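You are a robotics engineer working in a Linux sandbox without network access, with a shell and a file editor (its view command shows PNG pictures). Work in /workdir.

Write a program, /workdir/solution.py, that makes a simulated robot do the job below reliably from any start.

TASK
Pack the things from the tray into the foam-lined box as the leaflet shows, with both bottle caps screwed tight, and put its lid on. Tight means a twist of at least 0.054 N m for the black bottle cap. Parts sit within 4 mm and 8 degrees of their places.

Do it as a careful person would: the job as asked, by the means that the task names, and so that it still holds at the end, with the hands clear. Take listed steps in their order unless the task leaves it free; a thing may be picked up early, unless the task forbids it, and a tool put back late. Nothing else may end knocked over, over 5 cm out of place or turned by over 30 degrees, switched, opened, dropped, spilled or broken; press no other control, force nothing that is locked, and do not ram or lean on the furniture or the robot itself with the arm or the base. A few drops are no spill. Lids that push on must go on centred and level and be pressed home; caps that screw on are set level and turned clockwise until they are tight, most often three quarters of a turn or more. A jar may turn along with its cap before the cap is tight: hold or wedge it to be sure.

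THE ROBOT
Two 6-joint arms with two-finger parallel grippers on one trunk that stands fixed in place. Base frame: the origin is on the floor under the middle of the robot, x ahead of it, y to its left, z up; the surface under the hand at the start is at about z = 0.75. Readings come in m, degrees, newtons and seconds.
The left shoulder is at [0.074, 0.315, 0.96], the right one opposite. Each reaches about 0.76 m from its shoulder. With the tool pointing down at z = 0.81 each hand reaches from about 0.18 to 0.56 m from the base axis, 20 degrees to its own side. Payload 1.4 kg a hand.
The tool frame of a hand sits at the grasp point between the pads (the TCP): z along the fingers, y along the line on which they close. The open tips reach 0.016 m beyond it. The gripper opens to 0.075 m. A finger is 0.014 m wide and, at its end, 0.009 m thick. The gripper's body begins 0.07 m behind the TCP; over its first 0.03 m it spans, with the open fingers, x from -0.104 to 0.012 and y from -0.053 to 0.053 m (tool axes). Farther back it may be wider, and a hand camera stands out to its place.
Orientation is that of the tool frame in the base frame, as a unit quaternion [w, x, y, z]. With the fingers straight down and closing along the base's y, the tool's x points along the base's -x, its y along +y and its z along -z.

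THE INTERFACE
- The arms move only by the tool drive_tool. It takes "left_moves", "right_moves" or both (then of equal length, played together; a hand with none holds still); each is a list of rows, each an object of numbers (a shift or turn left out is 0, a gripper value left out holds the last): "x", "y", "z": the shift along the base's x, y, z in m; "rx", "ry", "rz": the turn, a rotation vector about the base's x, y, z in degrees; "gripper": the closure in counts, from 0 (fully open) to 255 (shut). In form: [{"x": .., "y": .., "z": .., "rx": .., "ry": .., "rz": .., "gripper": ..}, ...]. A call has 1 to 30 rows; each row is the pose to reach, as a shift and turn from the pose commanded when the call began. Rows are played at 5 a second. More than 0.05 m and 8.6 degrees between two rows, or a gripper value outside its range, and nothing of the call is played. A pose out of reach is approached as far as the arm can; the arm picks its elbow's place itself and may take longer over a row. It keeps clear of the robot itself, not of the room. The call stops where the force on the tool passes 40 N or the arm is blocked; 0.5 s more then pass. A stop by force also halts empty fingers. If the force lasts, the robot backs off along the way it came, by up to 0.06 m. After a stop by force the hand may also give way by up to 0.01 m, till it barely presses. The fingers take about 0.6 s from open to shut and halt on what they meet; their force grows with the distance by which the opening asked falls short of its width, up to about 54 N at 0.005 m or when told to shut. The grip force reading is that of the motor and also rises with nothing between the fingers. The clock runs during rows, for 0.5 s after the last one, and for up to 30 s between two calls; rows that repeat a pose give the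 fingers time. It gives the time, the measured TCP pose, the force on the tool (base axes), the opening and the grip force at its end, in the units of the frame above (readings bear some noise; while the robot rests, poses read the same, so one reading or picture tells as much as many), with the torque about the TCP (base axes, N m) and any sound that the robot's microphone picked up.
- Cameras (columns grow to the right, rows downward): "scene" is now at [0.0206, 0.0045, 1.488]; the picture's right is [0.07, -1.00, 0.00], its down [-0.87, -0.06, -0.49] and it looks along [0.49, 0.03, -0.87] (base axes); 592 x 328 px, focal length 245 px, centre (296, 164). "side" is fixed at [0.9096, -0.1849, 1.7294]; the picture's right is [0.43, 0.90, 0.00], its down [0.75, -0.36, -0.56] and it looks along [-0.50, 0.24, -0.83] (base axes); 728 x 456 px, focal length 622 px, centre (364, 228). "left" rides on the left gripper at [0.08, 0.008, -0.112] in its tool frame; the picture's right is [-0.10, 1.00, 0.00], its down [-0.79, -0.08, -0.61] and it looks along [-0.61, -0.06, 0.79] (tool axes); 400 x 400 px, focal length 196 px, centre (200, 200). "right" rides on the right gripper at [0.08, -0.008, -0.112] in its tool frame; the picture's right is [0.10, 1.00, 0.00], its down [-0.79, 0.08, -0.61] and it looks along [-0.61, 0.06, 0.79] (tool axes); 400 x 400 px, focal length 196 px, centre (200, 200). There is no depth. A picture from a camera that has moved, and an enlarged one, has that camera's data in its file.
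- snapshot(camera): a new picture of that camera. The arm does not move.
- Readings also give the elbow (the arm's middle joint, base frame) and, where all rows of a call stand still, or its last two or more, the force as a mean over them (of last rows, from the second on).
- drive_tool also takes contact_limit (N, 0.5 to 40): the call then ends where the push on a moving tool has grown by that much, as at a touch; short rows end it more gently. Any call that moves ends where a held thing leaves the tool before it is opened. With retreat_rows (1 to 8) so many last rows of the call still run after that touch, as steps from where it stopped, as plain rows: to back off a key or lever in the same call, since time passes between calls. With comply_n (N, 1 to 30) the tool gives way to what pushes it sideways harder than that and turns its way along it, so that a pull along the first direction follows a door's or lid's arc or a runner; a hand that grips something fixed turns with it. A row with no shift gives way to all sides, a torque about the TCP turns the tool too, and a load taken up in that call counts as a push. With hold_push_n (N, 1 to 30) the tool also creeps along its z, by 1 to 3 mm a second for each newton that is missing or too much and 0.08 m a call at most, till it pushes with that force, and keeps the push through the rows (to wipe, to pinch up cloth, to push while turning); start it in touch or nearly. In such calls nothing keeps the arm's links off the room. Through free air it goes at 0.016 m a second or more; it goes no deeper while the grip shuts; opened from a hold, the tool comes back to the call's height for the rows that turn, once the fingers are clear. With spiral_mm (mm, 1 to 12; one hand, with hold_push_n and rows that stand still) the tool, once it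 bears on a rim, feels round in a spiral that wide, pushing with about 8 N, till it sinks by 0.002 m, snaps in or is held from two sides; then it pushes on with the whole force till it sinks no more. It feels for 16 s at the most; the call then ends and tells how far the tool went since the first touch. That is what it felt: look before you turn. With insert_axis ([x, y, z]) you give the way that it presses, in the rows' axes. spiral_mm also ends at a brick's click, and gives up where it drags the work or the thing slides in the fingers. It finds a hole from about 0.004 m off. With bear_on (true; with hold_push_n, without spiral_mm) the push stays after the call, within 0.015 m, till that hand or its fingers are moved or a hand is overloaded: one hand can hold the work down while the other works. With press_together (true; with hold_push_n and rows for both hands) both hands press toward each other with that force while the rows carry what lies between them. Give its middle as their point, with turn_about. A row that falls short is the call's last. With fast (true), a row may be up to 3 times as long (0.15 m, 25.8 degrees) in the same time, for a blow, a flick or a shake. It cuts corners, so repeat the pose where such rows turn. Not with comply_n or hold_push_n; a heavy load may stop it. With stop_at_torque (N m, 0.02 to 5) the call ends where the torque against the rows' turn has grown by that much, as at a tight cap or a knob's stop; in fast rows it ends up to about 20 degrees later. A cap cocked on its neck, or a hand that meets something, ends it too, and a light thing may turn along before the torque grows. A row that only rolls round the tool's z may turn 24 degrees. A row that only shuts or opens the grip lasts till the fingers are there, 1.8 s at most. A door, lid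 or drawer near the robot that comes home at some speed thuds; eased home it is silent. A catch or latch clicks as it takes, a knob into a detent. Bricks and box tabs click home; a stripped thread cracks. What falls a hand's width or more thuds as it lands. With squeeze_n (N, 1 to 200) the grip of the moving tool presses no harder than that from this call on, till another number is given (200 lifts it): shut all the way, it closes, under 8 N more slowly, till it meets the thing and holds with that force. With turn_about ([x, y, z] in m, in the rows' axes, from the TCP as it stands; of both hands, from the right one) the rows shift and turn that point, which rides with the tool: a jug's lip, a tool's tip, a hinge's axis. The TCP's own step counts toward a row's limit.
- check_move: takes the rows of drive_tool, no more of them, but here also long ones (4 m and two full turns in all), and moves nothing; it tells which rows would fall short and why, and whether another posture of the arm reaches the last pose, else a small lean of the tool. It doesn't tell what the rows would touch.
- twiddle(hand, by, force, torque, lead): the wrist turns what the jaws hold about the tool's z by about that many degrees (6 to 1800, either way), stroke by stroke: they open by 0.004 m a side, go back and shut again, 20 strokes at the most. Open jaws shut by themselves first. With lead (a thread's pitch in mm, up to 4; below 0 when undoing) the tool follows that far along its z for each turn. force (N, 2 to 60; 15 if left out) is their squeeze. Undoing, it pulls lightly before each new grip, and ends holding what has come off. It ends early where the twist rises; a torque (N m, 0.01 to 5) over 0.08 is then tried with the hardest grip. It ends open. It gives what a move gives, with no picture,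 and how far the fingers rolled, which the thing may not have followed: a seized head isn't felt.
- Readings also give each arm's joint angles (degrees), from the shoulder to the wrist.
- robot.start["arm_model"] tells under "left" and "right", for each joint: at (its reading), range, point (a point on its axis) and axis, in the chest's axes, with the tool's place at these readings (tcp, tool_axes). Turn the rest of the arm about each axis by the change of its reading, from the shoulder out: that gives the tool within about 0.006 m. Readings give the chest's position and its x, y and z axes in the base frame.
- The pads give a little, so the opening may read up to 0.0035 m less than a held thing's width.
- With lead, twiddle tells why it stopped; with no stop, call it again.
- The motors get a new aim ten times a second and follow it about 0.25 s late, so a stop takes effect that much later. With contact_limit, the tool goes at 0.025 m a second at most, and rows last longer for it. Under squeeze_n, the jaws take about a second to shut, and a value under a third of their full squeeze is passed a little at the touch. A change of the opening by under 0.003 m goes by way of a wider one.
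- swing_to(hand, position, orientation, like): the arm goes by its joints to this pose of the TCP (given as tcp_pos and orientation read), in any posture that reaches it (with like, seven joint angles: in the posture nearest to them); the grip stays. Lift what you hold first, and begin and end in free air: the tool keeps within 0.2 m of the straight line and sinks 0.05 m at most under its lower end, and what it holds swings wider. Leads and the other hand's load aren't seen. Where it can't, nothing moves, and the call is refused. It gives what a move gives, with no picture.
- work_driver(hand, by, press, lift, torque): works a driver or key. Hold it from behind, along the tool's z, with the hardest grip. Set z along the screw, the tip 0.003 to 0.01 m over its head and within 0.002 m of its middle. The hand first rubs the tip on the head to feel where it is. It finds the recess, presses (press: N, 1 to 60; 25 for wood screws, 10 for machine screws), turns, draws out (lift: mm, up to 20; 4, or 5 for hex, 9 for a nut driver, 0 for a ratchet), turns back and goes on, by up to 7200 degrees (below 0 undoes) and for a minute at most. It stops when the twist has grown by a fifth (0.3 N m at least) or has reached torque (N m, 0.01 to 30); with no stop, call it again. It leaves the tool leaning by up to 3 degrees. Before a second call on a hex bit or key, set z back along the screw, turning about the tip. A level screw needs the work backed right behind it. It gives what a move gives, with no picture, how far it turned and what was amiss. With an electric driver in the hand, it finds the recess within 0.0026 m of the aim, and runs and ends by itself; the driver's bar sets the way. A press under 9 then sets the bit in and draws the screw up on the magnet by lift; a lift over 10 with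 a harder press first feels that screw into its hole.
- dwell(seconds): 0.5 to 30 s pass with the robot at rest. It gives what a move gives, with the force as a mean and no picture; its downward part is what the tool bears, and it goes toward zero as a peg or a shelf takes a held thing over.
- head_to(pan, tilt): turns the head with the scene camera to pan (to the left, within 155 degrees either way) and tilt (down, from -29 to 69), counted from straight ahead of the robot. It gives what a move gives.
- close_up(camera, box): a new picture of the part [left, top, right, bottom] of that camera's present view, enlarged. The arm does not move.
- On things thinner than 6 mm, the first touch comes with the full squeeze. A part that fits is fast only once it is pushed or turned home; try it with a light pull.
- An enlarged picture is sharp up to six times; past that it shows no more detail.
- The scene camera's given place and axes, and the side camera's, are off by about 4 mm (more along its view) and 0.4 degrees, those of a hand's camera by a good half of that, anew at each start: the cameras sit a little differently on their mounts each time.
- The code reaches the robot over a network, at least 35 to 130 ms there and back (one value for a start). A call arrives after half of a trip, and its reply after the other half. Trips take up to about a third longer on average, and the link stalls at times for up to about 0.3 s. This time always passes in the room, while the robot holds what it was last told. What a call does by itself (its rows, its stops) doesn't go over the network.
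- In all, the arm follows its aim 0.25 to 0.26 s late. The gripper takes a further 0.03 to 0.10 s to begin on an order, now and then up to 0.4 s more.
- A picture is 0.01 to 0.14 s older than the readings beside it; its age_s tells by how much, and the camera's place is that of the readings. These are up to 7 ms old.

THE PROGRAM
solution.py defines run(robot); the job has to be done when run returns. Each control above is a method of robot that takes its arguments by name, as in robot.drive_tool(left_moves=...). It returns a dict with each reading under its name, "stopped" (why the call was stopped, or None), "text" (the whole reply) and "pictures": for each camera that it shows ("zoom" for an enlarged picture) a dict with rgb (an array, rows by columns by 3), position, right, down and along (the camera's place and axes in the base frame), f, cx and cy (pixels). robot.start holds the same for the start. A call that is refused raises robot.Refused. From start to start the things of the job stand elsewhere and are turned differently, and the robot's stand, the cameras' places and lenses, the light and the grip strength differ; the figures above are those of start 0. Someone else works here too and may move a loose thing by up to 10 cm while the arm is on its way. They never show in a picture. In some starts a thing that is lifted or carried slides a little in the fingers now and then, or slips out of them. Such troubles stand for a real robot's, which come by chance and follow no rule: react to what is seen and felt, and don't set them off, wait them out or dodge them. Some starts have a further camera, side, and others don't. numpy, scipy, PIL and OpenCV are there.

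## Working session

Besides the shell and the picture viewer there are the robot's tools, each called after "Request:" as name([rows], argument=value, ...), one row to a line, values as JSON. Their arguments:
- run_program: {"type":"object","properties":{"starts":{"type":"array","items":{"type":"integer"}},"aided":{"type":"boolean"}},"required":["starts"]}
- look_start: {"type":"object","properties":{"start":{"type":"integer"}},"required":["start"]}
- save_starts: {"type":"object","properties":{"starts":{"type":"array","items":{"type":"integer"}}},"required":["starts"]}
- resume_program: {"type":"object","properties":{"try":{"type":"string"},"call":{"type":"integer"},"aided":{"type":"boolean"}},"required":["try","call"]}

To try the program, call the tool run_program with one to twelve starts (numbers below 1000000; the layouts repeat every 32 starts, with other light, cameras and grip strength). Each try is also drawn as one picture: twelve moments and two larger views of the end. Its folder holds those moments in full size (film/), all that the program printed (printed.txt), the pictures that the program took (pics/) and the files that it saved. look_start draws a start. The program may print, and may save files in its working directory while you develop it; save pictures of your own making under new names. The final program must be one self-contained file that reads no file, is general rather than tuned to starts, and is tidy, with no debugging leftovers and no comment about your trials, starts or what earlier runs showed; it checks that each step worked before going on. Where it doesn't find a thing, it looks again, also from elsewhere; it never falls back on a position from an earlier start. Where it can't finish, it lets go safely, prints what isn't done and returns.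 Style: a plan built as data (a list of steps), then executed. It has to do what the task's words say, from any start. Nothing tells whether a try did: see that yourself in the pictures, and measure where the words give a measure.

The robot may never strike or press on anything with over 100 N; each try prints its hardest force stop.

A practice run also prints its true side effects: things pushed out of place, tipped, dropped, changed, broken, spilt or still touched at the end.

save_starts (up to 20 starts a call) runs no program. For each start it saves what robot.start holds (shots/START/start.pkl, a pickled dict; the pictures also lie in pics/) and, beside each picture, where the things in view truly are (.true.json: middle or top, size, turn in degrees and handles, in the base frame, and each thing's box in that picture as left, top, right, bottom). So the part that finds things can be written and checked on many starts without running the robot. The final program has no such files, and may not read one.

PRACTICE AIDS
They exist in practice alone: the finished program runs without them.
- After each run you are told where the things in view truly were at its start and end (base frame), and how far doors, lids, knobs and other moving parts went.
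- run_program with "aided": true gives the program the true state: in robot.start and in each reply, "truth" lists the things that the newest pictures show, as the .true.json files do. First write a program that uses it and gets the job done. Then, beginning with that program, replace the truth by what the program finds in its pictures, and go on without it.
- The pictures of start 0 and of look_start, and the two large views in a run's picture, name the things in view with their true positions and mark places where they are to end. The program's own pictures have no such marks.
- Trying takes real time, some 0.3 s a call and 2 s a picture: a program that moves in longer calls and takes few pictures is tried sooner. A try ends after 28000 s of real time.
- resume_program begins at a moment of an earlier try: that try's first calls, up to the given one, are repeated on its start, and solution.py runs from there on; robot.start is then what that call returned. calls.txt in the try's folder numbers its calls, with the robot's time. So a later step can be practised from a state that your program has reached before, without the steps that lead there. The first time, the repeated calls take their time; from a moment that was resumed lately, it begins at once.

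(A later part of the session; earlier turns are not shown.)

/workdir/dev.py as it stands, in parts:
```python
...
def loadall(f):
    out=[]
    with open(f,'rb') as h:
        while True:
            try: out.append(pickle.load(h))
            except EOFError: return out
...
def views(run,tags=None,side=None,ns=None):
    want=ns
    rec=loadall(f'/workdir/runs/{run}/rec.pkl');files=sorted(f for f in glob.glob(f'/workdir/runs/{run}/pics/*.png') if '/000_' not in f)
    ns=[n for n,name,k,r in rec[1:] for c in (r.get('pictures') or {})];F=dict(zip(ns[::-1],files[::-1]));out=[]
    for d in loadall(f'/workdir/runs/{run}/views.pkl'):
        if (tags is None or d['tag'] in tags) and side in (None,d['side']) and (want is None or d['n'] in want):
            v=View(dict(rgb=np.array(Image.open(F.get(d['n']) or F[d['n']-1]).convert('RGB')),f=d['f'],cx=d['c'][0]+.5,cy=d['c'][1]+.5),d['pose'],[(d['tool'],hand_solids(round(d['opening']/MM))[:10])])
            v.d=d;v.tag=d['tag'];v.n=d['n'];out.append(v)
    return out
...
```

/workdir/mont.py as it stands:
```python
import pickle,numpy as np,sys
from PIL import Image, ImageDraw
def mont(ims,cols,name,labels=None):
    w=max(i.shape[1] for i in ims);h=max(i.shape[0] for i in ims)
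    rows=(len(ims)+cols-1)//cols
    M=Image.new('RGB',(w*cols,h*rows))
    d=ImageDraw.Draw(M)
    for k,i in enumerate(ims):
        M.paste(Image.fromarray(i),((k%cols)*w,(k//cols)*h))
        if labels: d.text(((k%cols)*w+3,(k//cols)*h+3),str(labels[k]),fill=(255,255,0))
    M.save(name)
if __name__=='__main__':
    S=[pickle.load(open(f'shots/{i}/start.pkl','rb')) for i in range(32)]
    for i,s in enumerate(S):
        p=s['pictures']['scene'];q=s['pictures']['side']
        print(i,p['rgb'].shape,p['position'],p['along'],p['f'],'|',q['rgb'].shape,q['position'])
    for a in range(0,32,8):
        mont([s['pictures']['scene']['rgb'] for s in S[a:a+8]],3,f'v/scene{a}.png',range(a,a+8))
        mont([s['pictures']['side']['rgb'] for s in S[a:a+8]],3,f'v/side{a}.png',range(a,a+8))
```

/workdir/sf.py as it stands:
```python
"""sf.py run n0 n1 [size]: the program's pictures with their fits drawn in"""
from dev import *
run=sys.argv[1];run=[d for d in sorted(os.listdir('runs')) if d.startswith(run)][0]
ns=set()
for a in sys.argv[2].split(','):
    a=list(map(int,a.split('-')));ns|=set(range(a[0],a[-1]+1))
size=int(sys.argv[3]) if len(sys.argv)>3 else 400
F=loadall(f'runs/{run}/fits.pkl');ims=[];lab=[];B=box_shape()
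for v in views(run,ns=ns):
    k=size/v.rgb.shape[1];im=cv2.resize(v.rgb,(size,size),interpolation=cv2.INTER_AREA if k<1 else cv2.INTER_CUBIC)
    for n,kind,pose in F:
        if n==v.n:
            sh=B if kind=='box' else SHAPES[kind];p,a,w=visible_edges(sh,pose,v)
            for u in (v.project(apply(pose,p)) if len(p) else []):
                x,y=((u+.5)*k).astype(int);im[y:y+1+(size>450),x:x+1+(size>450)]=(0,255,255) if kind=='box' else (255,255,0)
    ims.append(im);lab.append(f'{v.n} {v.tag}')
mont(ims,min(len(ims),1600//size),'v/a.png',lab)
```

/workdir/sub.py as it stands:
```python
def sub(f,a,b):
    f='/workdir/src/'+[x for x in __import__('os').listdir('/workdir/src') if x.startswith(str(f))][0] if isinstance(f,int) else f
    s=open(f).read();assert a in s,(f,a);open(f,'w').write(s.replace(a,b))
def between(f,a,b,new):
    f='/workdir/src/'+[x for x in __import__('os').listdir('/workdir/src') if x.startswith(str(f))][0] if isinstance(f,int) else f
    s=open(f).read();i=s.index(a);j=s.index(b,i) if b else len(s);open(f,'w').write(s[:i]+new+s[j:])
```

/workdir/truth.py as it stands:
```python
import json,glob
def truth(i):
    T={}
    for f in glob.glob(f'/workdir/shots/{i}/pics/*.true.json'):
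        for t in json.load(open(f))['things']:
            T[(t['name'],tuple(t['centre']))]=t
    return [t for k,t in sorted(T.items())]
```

View /workdir/v/a.png

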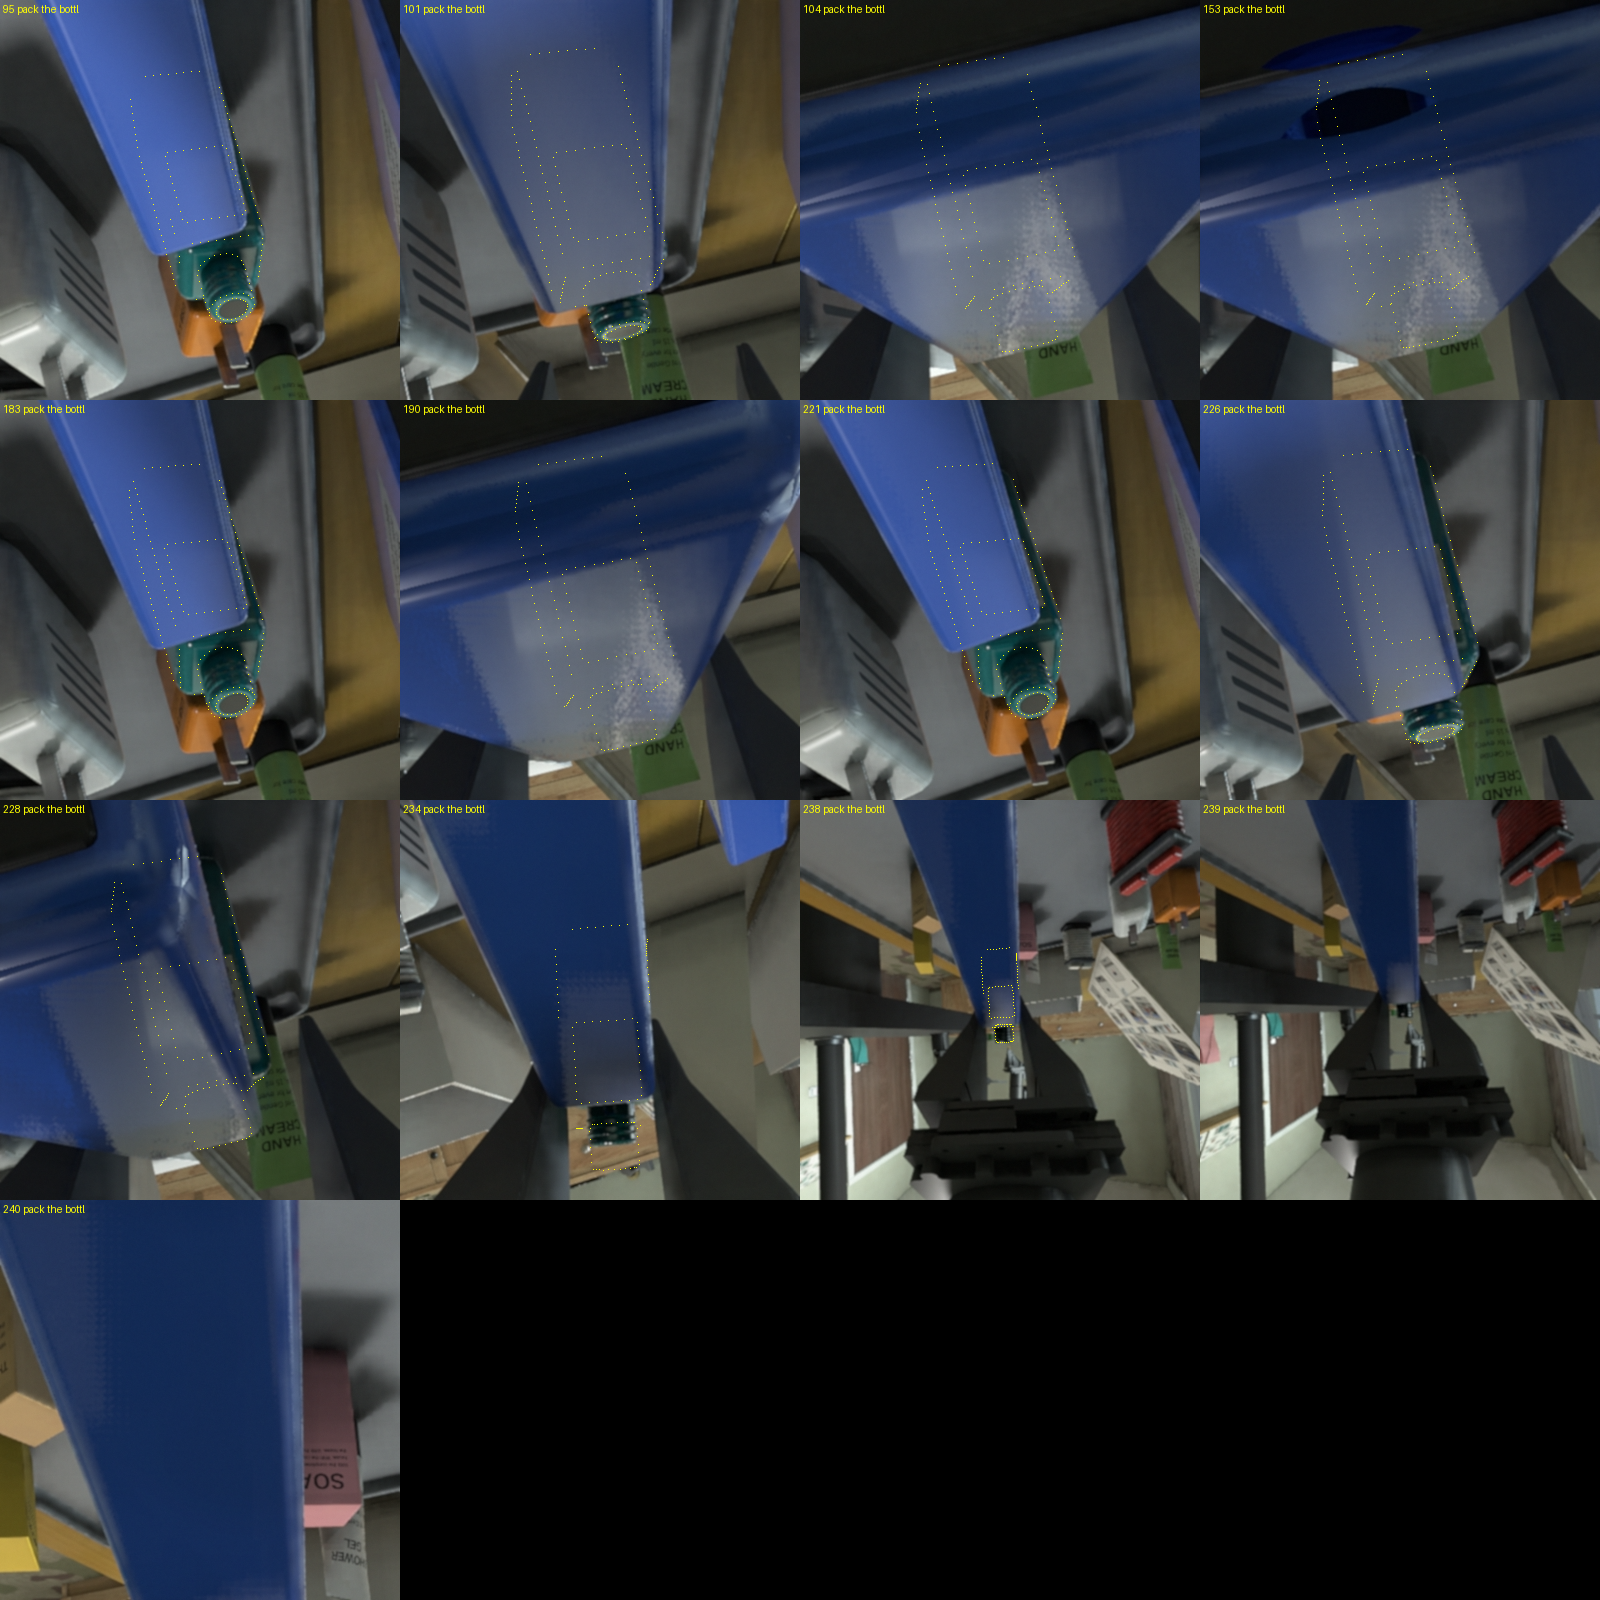

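```bash
cd /workdir; grep -B4 "TROUBLE" runs/025_start100/log.txt | cut -c1-170 | grep -v "^--"; python sf.py 025_start100 348,404-408,446-450,676,677,803-807,1422-1425 320
```

```text
[342 528s 87c]  set down [1.2 -4.6 2.1 | -1.1 0.0 0.2] [-0.8 -1.1  3.6]
[346 533s 87c]  sight 0.82 277 [0.5 -4.1 1.0 | 0.1 0.2 -0.1]
[346 533s 89c] cap brown cap left final cost 4.2 slant 30 tilt 0 [-8.452  2.265 24.255] [0.259 0.966 0.   ]
[348 538s 90c]  sight 0.12 61 [-2.0 -3.3 -0.0 | 0.0 -0.0 0.0]
[348 538s 90c] TROUBLE screw on the brown bottle's cap Lost('the cap is not where it was') sight:1541<reach_round:1740<pick:1753<pack:1682<screw_on:1923
[403 638s 106c]  around box 0.0 0
[406 641s 106c]  sight 0.54 64 [0.5 -0.4 0.6 | 0.0 0.0 0.0]
[407 643s 106c]  down [0.1 -0.9 -0.2 | 0.1 -0.0 -0.0] [ 0.5 -0.5  0.9]
[408 643s 106c]  sight 0.44 62 [-0.3 -0.5 -0.2 | 0.0 -0.0 0.0]
[408 643s 106c] TROUBLE screw on the brown bottle's cap Lost('the cap is not where it was') sight:1541<pick:1754<pack:1682<screw_on:1923<attempt:2020
[442 711s 114c]  around box 0.0 0
[446 715s 115c]  sight 0.51 62 [-0.5 -0.8 -0.1 | 0.0 0.0 0.0]
[447 717s 115c]  down [-1.5 0.3 -1.0 | -0.1 0.0 0.0] [0.3 0.2 1.5]
[450 719s 115c]  sight 0.45 62 [-0.4 -0.6 0.1 | 0.0 -0.0 0.0]
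[450 719s 115c] TROUBLE screw on the brown bottle's cap Lost('the cap is not where it was') sight:1541<pick:1754<pack:1682<screw_on:1923<attempt:2020
[535 837s 125c]  hold 0.55 0.58 35 [0.0 -0.2 0.4 | -0.0 -0.2 -0.1] [0.5 -0.4 0.4 | -0.3 -0.5 -0.0]
[535 837s 125c]  box 0.88 107 [-0.8 0.6 0.0 | 0.0 0.1 0.1]
[535 837s 125c]  at [-0.8 -2.3 -0.5 | -0.6 0.3 -0.3]
[538 840s 125c]  in [3.2 1.1 0.1 | 0.4 -1.1 0.0] [-0.8  0.9 -0.3]
[539 841s 125c] TROUBLE screw on the brown bottle's cap Trouble('the cap does not go into its place') insert:1814<deliver:1712<pack:1683<screw_on:1923<attempt:2020
[672 1061s 151c] soap soap left final cost 4.5 slant 30 tilt -0 [ 6.5    0.    53.258] [ 0. -1.  0.]
[675 1074s 152c]  sight 0.76 106 [0.2 -1.6 0.1 | 0.1 0.1 0.6]
[676 1074s 152c]  around box 0.84 507
[677 1074s 152c]  around cotton buds 0.26 0.18 149
[677 1074s 152c] TROUBLE pack the soap and the batteries Lost('the cotton buds is not where it was') check_around:1565<reach_round:1741<pick:1753<pack:1682<attempt:2020
[794 1234s 167c]  around box 0.0 0
[798 1238s 167c]  sight 0.77 206 [-0.7 -1.3 0.3 | -0.0 0.1 -0.1]
[799 1240s 167c]  down [14.6 -8.6 4.2 | 1.2 1.2 -1.9] [2.3 0.5 0.3]
[807 1247s 168c]  sight 0.28 206 [0.1 0.4 -0.2 | 0.1 0.1 0.1]
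[807 1247s 168c] TROUBLE pack the soap and the batteries Lost('the battery is not where it was') sight:1541<pick:1754<pack:1682<attempt:2020
[1176 1674s 197c]  hold 0.73 0.73 140 [0.2 0.2 -0.0 | 0.2 -0.1 -0.0] [0.3 0.2 -0.1 | 0.2 -0.3 -0.1]
[1176 1674s 197c]  box 0.93 116 [-0.1 -0.1 -0.2 | -0.0 -0.0 0.1]
[1176 1674s 197c]  at [-0.8 3.6 2.7 | 0.6 0.2 -0.2]
[1183 1681s 197c]  in [1.2 0.2 -0.6 | -0.0 -0.4 -0.0] [-0.3 -0.9 12.1]
[1184 1682s 197c] TROUBLE pack the reels Trouble('the white reel does not go into its place') insert:1814<deliver:1712<pack:1683<attempt:2020
[1420 2013s 219c] lid lid right final cost 2.0 slant 0 tilt 0 [ 0.  0. 48.] [ 0. -1.  0.]
[1422 2017s 219c]  sight 0.97 203 [-0.3 -1.3 -0.8 | 0.1 -0.0 -0.3]
[1423 2017s 219c]  around box 0.0 0
[1425 2020s 219c]  sight 0.07 172 [0.0 0.4 0.1 | 0.0 0.0 -0.2]
[1425 2020s 219c] TROUBLE check the box and put the lid on Lost('the lid is not where it was') sight:1541<reach_round:1744<pick:1753<pack:1682<close:1970
```

View /workdir/v/a.png

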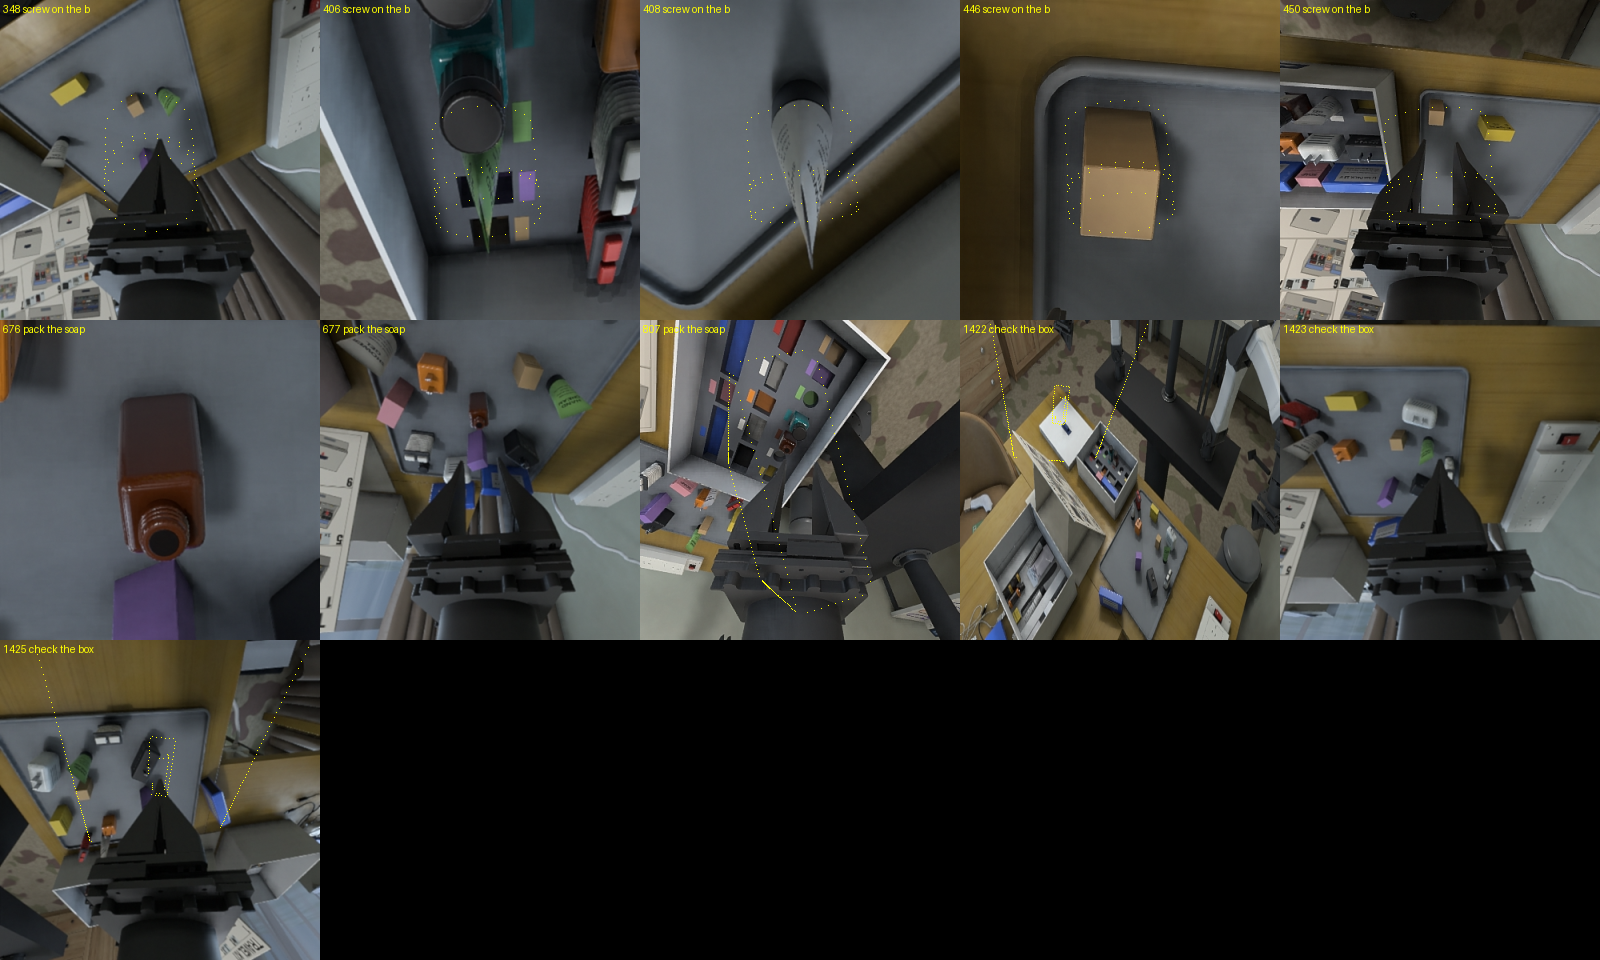

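```bash
cd /workdir; ls runs/025_start100/pics | wc -l; ls runs/025_start100/pics | grep png | sed -n '1,12p'; ls runs/025_start100/pics | grep png | tail -5;ls runs/025_start100/pics | grep png | sort -n | tail -3; head -5 runs/025_start100/calls.txt; tail -3 runs/025_start100/calls.txt; cat runs/025_start100/pics/$(ls runs/025_start100/pics | grep json | sed -n 20p); python - <<'E'
from dev import *
rec=loadall('runs/025_start100/rec.pkl');print(sum(len(r.get('pictures') or {}) for n,name,k,r in rec[1:]))
E
du -sh runs; df -h /workdir | tail -1
```

```text
926
000_left.png
000_right.png
000_scene.png
000_side.png
004_scene.png
006_right.png
009_right.png
011_right.png
013_right.png
016_right.png
018_right.png
020_right.png
967_zoom.png
974_zoom.png
992_zoom.png
995_zoom.png
996_left.png
1544_zoom.png
1546_zoom.png
1554_zoom.png
1 2.5 s drive_tool
2 5.8 s drive_tool
3 5.9 s snapshot
4 10.4 s drive_tool
5 10.6 s snapshot
1491 2133.2 s drive_tool
1492 2133.3 s close_up
1493 2137.1 s drive_tool
{"position": [0.9293, 0.4256, 1.6725], "right": [-0.6348, 0.7727, 0.0], "down": [0.6061, 0.4979, -0.6202], "along": [-0.4792, -0.3937, -0.7844], "f": 380.8, "cx": 296.0, "cy": 164.0, "age_s": 0.099}459
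1.1G	runs
/dev/vda        252G  2.7G   79G   4% /
```

```bash
cd /workdir; python - <<'E'
from sub import *
sub('dev.py',"""files=sorted(f for f in glob.glob(f'/workdir/runs/{run}/pics/*.png') if '/000_' not in f)""","""files=sorted((f for f in glob.glob(f'/workdir/runs/{run}/pics/*.png') if '/000_' not in f),key=lambda f:int(os.path.basename(f).split('_')[0]))""")
E
python sf.py 025_start100 346,348,404-408,450,535,676,677,798-807,1176,1422-1425 320
```

```text
(no output)
```

View /workdir/v/a.png

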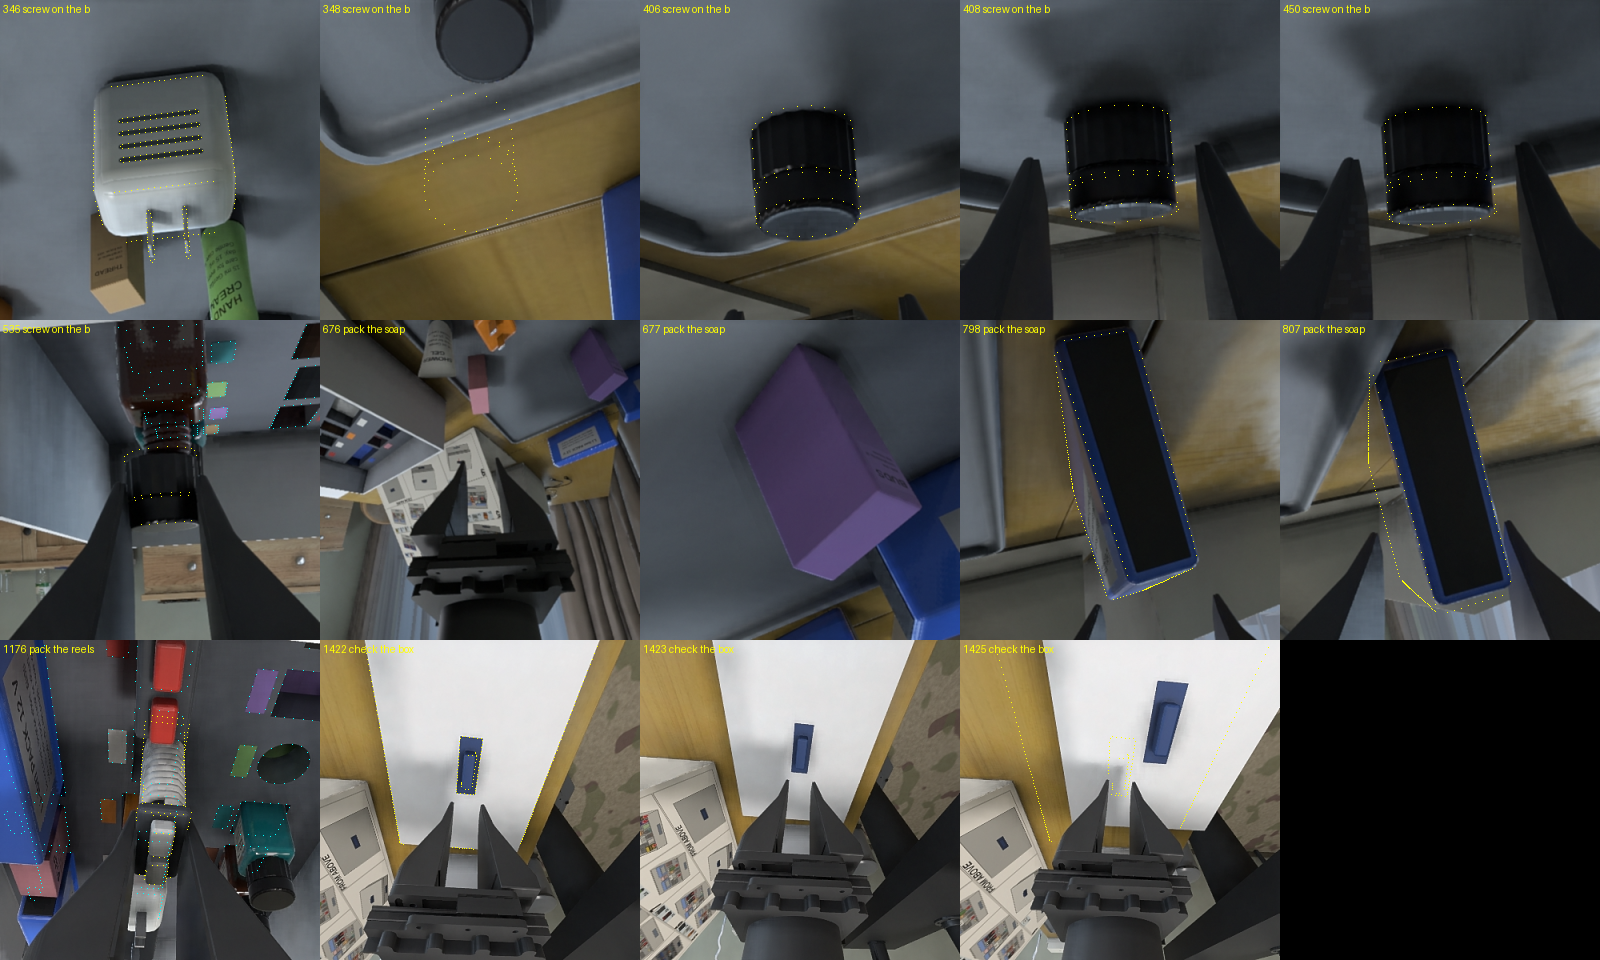

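```bash
cd /workdir; awk '/ cost /{printf "\n%s\n",substr($0,1,120)} /  at \[/{sub(/.*  at /,"");printf "   at%s",$0} /  in \[/{n=$1;sub(/.*  in /,"");printf " in%s %s\n",$0,n} /seated|TROUBLE/{print substr($0,1,110)}' runs/025_start100/log.txt | grep -v "^$" | cut -c1-150 | sed -n '1,135p'
```

```text
[79 135s 38c] teal bottle teal bottle left final cost 3.1 slant 15 tilt -0 [-3.365  0.    50.557] [0. 1. 0.]
   at[0.1 0.4 12.4 | 0.2 0.4 -0.1] in[2.0 1.7 -1.3 | 0.7 -0.6 -0.2] [0.4 0.  4.2] [102
   at[-2.8 -1.2 3.8 | -0.0 0.5 -0.1] in[0.1 -0.5 -12.0 | -0.1 0.0 0.0] [ 2.7 -2.8 -0.4] [108
[112 196s 39c]  seated 0.74 0.69 [0.6 -0.6 -1.2 | 0.0 1.0 0.5] [-0.5 0.3 4.4 | 0.6 -1.8 -1.2]
[112 196s 42c] brown bottle brown bottle left rest cost 5.6 slant 15 tilt 0 [ 0.     2.588 45.659] [1. 0. 0.]
[135 226s 43c] brown bottle brown bottle left final cost 3.1 slant 15 tilt -0 [-3.365  0.    50.557] [0. 1. 0.]
   at[-1.3 0.1 12.8 | -0.3 0.9 0.5] in[1.5 1.1 -10.5 | 0.1 -0.2 -0.2] [ 0.  -0.1  1.1] [161
[165 261s 45c]  seated 0.7 0.48 [0.3 0.4 -0.6 | -0.4 0.3 -0.1] [1.3 0.7 10.4 | 0.7 -0.2 -0.9]
[165 261s 51c] cap teal cap left final cost 2.9 slant 15 tilt 0 [-2.654 -2.654 23.106] [-0.707  0.707  0.   ]
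[189 302s 63c] cap teal cap left final cost 2.8 slant 15 tilt 0 [-3.625  0.971 23.106] [0.259 0.966 0.   ]
[211 339s 77c] cap teal cap left final cost 2.8 slant 15 tilt -0 [-3.625  0.971 23.106] [0.259 0.966 0.   ]
   at[0.9 -0.8 12.8 | -0.1 -0.3 0.0] in[1.1 0.4 -1.9 | 0.1 -0.4 -0.1] [ 1.2 -1.2  1.5] [238
   at[-1.4 0.0 3.8 | -0.2 0.3 -0.1] in[1.5 0.7 -3.2 | 0.1 -0.6 -0.0] [ 1.1 -0.8  2.1] [243
   at[0.0 0.6 5.6 | 0.2 -0.1 0.1] in[0.8 -0.1 -6.8 | -0.0 -0.4 0.1] [-0.3 -1.1 -0.6] [252
[257 386s 78c]  seated 0.79 0.79 [-0.3 -0.1 0.1 | -0.5 -0.6 0.1] [-0.0 -0.2 -0.1 | -0.5 -0.9 0.1]
[310 484s 85c] heater None left rest cost 6.0 slant 30 tilt -0 [ 0.     6.5   50.258] [1. 0. 0.]
[346 533s 89c] cap brown cap left final cost 4.2 slant 30 tilt 0 [-8.452  2.265 24.255] [0.259 0.966 0.   ]
[348 538s 90c] TROUBLE screw on the brown bottle's cap Lost('the cap is not where it was') sight:1541<reach_ro
[376 594s 103c] white reel None left rest cost 5.0 slant 30 tilt -0 [ 0.     6.5   51.258] [1. 0. 0.]
[399 632s 106c] cap brown cap left final cost 4.1 slant 45 tilt 0 [-10.717   6.187  21.474] [0.5   0.866 0.   ]
[408 643s 106c] TROUBLE screw on the brown bottle's cap Lost('the cap is not where it was') sight:1541<pick:17
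[439 703s 114c] cap brown cap left final cost 4.0 slant 45 tilt 0 [-10.717   6.187  21.474] [0.5   0.866 0.   ]
[450 719s 115c] TROUBLE screw on the brown bottle's cap Lost('the cap is not where it was') sight:1541<pick:17
[482 777s 122c] cap brown cap left final cost 4.2 slant 45 tilt -0 [-10.717   6.187  21.474] [0.5   0.866 0.   ]
   at[-1.5 -0.7 11.1 | 0.1 -0.1 0.2] in[4.4 0.8 0.8 | 0.2 -1.1 -0.1] [-2.3  0.9  2.5] [504
   at[-1.7 1.1 0.9 | 2.5 4.4 0.4] in[2.1 0.4 -0.4 | 0.1 -0.6 0.3] [-0.4  0.5  2.3] [508
   at[-1.6 -0.8 0.7 | -0.1 0.5 -0.2] in[3.3 1.3 -0.5 | 0.3 -0.9 -0.1] [-0.2  0.3  1.2] [514
   at[-1.0 -0.2 2.7 | -0.2 0.2 0.2] in[5.6 0.1 -0.0 | 0.3 -1.4 -0.0] [-0.4  0.   1.7] [518
   at[1.5 -1.4 2.8 | 0.0 -0.1 -0.3] in[1.3 0.9 -0.5 | 0.2 -0.8 0.0] [-0.5 -0.5  1. ] [523
   at[-3.0 -0.5 1.6 | -0.1 1.0 0.1] in[2.6 1.3 -0.3 | 0.1 -0.8 -0.0] [-0.9  1.   0.7] [527
   at[-1.5 0.6 3.8 | -0.1 0.3 0.1] in[2.1 -0.7 -0.4 | 0.1 -0.8 -0.2] [-0.4  1.2  2.5] [533
   at[-0.8 -2.3 -0.5 | -0.6 0.3 -0.3] in[3.2 1.1 0.1 | 0.4 -1.1 0.0] [-0.8  0.9 -0.3] [538
[539 841s 125c] TROUBLE screw on the brown bottle's cap Trouble('the cap does not go into its place') insert:1
   at[0.5 0.1 12.0 | 0.2 0.2 0.2] in[1.9 0.3 -0.5 | 0.0 -0.4 -0.0] [-1.   2.3  2.1] [578
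   at[-0.1 -0.5 2.6 | -0.4 0.1 -0.1] in[3.8 0.0 0.3 | 0.3 -0.9 -0.1] [0.2 1.2 2.1] [582
   at[-1.4 -1.4 1.3 | 0.1 0.8 -0.0] in[3.7 0.5 0.4 | 0.4 -1.0 -0.1] [-0.5  0.5  1.4] [586
   at[-1.6 -1.1 0.6 | -0.1 0.3 -0.1] in[3.7 0.5 -0.3 | 0.1 -1.1 0.2] [ 0.  -0.2  1.9] [590
   at[-1.9 -1.3 3.1 | -0.5 0.3 0.1] in[1.6 0.2 -0.1 | 0.1 -0.7 -0.3] [-1.1  0.5  1.5] [598
   at[-2.3 -1.6 -0.1 | -0.6 0.3 -0.1] in[2.6 0.4 -0.1 | -0.3 -0.7 -0.3] [-0.4  0.2  2. ] [606
   at[-0.2 -1.7 -0.0 | -0.1 0.8 0.0] in[-0.1 -0.6 -5.9 | -0.1 -0.0 -0.0] [ 0.  -0.8 -0.6] [614
[618 965s 148c]  seated 0.63 0.64 [-0.2 -0.3 0.0 | -0.3 -1.6 -0.0] [-0.0 0.2 0.0 | -0.7 -1.1 -0.1]
[672 1061s 151c] soap soap left final cost 4.5 slant 30 tilt -0 [ 6.5    0.    53.258] [ 0. -1.  0.]
[677 1074s 152c] TROUBLE pack the soap and the batteries Lost('the cotton buds is not where it was') check_aro
[707 1130s 158c] soap soap left final cost 4.6 slant 30 tilt -0 [ 6.5    0.    53.258] [ 0. -1.  0.]
   at[-1.2 -1.5 14.5 | -0.2 0.3 -0.3] in[-0.6 -0.0 -4.9 | -0.2 0.2 0.0] [ 0.4  0.2 -0.4] [735
   at[1.2 1.8 0.9 | 0.3 -0.2 0.1] in[0.4 0.5 -6.9 | -0.1 -0.0 -0.1] [-1.1  0.  -0.3] [741
[745 1173s 160c]  seated 0.91 0.52 [-0.0 0.0 -0.2 | 0.0 0.1 -0.0] [0.2 -0.3 13.7 | -0.1 -0.4 0.6]
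[745 1173s 163c] battery left battery left askew cost 6.6 slant 25 tilt 20 [ 0.47   0.952 51.146] [-0.    -0.94   0.342]
   at[-1.7 -3.7 12.4 | -0.0 -0.2 0.0] in[-0.6 0.7 -8.0 | -0.3 0.2 0.1] [-2.8  2.8 -1.7] [783
[788 1225s 166c]  seated 0.95 0.73 [0.2 -0.5 -0.7 | 0.7 0.1 -0.0] [-0.6 -2.6 12.3 | -2.8 0.2 -0.1]
[788 1225s 167c] battery right battery left askew cost 6.9 slant 61 tilt 10 [ 7.362 -1.939 54.242] [ 0.255 -0.951  0.174
[807 1247s 168c] TROUBLE pack the soap and the batteries Lost('the battery is not where it was') sight:1541<pi
[836 1304s 175c] battery right battery left askew cost 6.9 slant 48 tilt 20 [ 4.111  1.109 53.518] [-0.    -0.94   0.342
   at[0.6 -2.4 12.9 | 0.3 -0.4 -0.1] in[-0.5 1.3 -5.8 | 0.1 0.1 -0.2] [ 0.1 -0.4 -2.2] [878
   at[-0.0 0.4 -1.0 | -0.0 -0.3 0.0] in[-0.7 -0.0 -3.0 | -0.2 0.4 -0.0] [ 0.   0.7 -2.5] [885
   at[0.6 0.7 0.9 | 0.2 -0.0 -0.2] in[-0.7 -0.5 -4.4 | -0.4 0.4 0.1] [-4.   4.4 -1.9] [891
   at[-0.1 0.5 0.4 | 0.0 -0.0 0.1] in[-1.5 0.9 -5.8 | -0.3 0.3 -0.2] [ 0.2 -0.2 -1.3] [902
   at[-0.1 0.1 0.9 | 0.2 -0.3 -0.1] in[0.1 0.7 -5.4 | -0.4 0.5 -0.0] [ 0.2 -0.7 -3. ] [910
   at[0.8 0.8 2.3 | 0.2 -0.1 -0.1] in[-0.1 -0.6 -2.7 | -0.5 0.2 -0.0] [ 1.  -0.6 -1.9] [917
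   at[0.8 0.6 1.3 | -0.0 -0.3 -0.3] in[-1.0 1.6 -7.1 | -0.3 0.3 0.2] [-3.2  2.6 -2.2] [929
[936 1407s 179c]  seated 0.95 0.3 [1.0 -0.4 0.8 | 0.5 0.1 -0.1] [-1.6 -0.9 16.7 | -6.9 0.9 4.7]
[936 1407s 180c] charger charger left final cost 5.2 slant 30 tilt 0 [ 0.    12.    43.258] [1. 0. 0.]
   at[-1.7 -2.4 13.1 | -0.6 1.1 0.4] in[-0.8 -0.9 -9.0 | -0.4 0.4 -0.0] [0.  0.2 0.7] [967
[972 1447s 182c]  seated 0.86 0.5 [0.6 0.6 -0.1 | -0.1 -0.0 -0.1] [-0.3 -1.3 10.6 | -0.4 1.1 -0.3]
[972 1447s 183c] adaptor adaptor left final cost 3.2 slant 15 tilt -0 [-3.365  0.    44.557] [0. 1. 0.]
   at[-0.9 -0.3 11.7 | 0.2 0.4 -0.7] in[1.7 1.2 -17.4 | 0.2 -0.4 -0.1] [ 0.  -1.4 -0.1] [998
[1002 1483s 184c]  seated 0.8 0.59 [-0.3 0.2 -2.0 | -0.8 0.7 0.2] [1.5 1.0 -0.2 | 0.0 -0.7 0.6]
[1002 1483s 185c] heater heater left final cost 2.6 slant 15 tilt -0 [ 3.365  0.    51.557] [ 0. -1.  0.]
   at[-0.1 -0.4 14.7 | 0.6 0.4 -0.1] in[0.6 0.4 -21.1 | 0.1 -0.1 -0.0] [-1.5  1.8  0.8] [1032
[1037 1520s 186c]  seated 0.87 0.87 [0.3 0.4 -0.9 | 0.3 -0.2 0.3] [0.5 0.5 -0.9 | 0.3 -0.4 0.3]
[1037 1520s 188c] red reel red reel right final cost 5.3 slant 30 tilt 0 [-17.5     0.     57.258] [0. 1. 0.]
   at[-0.3 -0.4 11.0 | -0.1 0.3 -0.3] in[-0.5 0.1 -20.0 | -0.0 0.0 0.0] [-0.3 -0.1  2.8] [1062
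[1070 1563s 189c]  seated 0.86 0.83 [-0.2 0.4 -0.0 | 0.5 0.3 0.8] [-0.4 -0.3 0.4 | -0.1 -0.3 0.9]
[1070 1563s 191c] white reel white reel left rest cost 4.6 slant 0 tilt -0 [ 0.  0. 53.] [0. 1. 0.]
[1100 1599s 194c] white reel white reel right final cost 2.3 slant 15 tilt 0 [-3.365  0.    52.557] [0. 1. 0.]
   at[0.2 0.6 12.5 | 0.0 0.1 -0.0] in[0.4 0.6 -1.1 | 0.2 -0.2 -0.2] [-0.1 -1.9 13. ] [1129
   at[-0.2 1.9 0.6 | 0.5 -0.3 -0.4] in[0.6 -1.7 -0.7 | -0.5 -0.1 -0.2] [-0.4 -1.4 13.8] [1134
   at[-0.9 4.1 2.6 | 0.9 0.3 -0.1] in[0.8 -1.4 -0.5 | -0.2 -0.3 -0.2] [-0.4 -0.8 11.8] [1138
   at[-1.8 2.0 2.8 | 0.7 0.2 0.1] in[-0.6 -2.1 -0.6 | -0.3 -0.3 -0.1] [-1.2 -1.  11.9] [1149
   at[-1.7 2.6 3.0 | 0.5 0.3 -0.3] in[1.0 -1.7 -0.7 | -0.4 -0.1 -0.3] [ 0.1 -1.5 12.2] [1156
   at[0.6 0.8 5.0 | 0.1 -0.1 0.0] in[0.4 -1.4 -0.3 | -0.4 -0.1 -0.2] [-1.3 -1.7 11.3] [1164
   at[-0.6 1.2 4.0 | 0.6 0.1 -0.1] in[0.4 -0.1 -0.7 | -0.2 -0.1 -0.0] [-0.4 -0.4 12.3] [1170
   at[-0.8 3.6 2.7 | 0.6 0.2 -0.2] in[1.2 0.2 -0.6 | -0.0 -0.4 -0.0] [-0.3 -0.9 12.1] [1183
[1184 1682s 197c] TROUBLE pack the reels Trouble('the white reel does not go into its place') insert:1814<deli
   at[0.3 -0.8 12.1 | 0.1 0.3 -0.0] in[0.2 1.7 -1.3 | 0.4 -0.0 0.1] [ 1.3  1.8 12.2] [1221
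   at[2.4 -1.7 2.9 | -0.5 -1.3 -0.0] in[-0.4 1.4 -0.5 | 0.3 0.3 -0.0] [-1.   0.4 10.3] [1227
   at[1.8 -4.1 1.8 | -0.8 -0.1 -0.1] in[-1.1 0.6 -18.5 | 0.2 0.3 -0.2] [ 0.2 -0.1  1.6] [1234
[1238 1773s 203c]  seated 0.89 0.87 [0.4 -0.2 -0.2 | 0.6 0.6 -0.0] [-0.5 -0.2 0.5 | 0.6 1.1 0.1]
[1238 1773s 204c] green tube green tube left final cost 3.3 slant 30 tilt -0 [ 6.5    0.    51.258] [ 0. -1.  0.]
   at[1.6 -2.3 12.1 | -0.3 -0.3 0.5] in[-1.3 -0.1 -18.1 | -0.0 0.2 -0.0] [0.8 0.1 0. ] [1260
[1265 1809s 205c]  seated 0.73 0.7 [0.1 -0.3 -0.5 | -0.2 -0.1 1.2] [-0.9 -0.5 -0.2 | -0.1 1.0 0.1]
[1265 1809s 206c] white tube white tube left final cost 3.0 slant 15 tilt 0 [ 3.365  0.    52.557] [ 0. -1.  0.]
   at[0.7 -1.2 13.1 | 0.1 -0.1 0.4] in[-0.7 -0.1 -9.9 | -0.2 0.3 0.1] [-0.2  0.5  1.8] [1286
[1290 1836s 208c]  seated 0.81 0.74 [-0.1 0.5 0.3 | 0.1 0.5 0.2] [1.2 0.0 5.2 | -0.3 2.6 -0.9]
[1290 1836s 209c] thread thread left rest cost 6.0 slant 0 tilt -0 [ 0.  0. 36.] [0. 1. 0.]
[1311 1867s 211c] thread thread right final cost 4.0 slant 0 tilt 0 [ 0.  0. 40.] [0. 1. 0.]
   at[-0.8 -0.5 13.1 | -0.2 0.7 0.2] in[0.0 0.8 -20.2 | -0.0 0.0 -0.3] [ 0.1 -0.9  0.4] [1340
[1344 1908s 213c]  seated 0.98 0.98 [-0.3 0.5 -0.9 | -0.6 -0.4 -0.4] [-0.2 0.9 -1.0 | -0.1 -0.3 -0.4]
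[1344 1908s 214c] plasters plasters left final cost 3.6 slant 0 tilt 0 [ 0.  0. 49.] [0. 1. 0.]
   at[-0.7 -1.4 11.1 | -0.9 0.3 0.1] in[1.3 0.8 -17.4 | 0.2 -0.2 -0.2] [-0.2  0.3 -0.8] [1370
[1374 1949s 216c]  seated 0.97 0.97 [-0.1 0.3 -0.1 | -0.3 -0.0 0.1] [0.6 0.8 0.4 | 0.3 -1.2 0.2]
[1374 1949s 216c] cotton buds cotton buds left final cost 3.3 slant 30 tilt -0 [-5.    0.   64.66] [0. 1. 0.]
   at[-0.6 -0.7 9.8 | -0.0 0.2 0.6] in[0.4 0.4 -17.8 | 0.2 -0.1 -0.1] [-0.4  0.8  0.4] [1402
[1406 1987s 218c]  seated 0.87 0.87 [0.2 0.5 -0.8 | -0.5 0.3 -0.4] [0.2 0.7 -0.6 | -0.3 0.2 -0.3]
[1420 2013s 219c] lid lid right final cost 2.0 slant 0 tilt 0 [ 0.  0. 48.] [ 0. -1.  0.]
[1425 2020s 219c] TROUBLE check the box and put the lid on Lost('the lid is not where it was') sight:1541<reac
[1469 2105s 222c] lid lid right final cost 2.3 slant 0 tilt 0 [ 0.  0. 48.] [-1.  0.  0.]
   at[0.7 -0.1 12.7 | -0.1 -0.1 0.3] in[-0.0 0.4 -24.6 | -0.1 -0.0 -0.2] [ 0.  -0.3 -0.5] [1486
[1492 2133s 223c]  seated 0.96 0.96 [0.5 0.1 -0.9 | 0.0 -0.2 -0.1] [0.5 0.0 -0.9 | 0.0 -0.2 -0.1]
```

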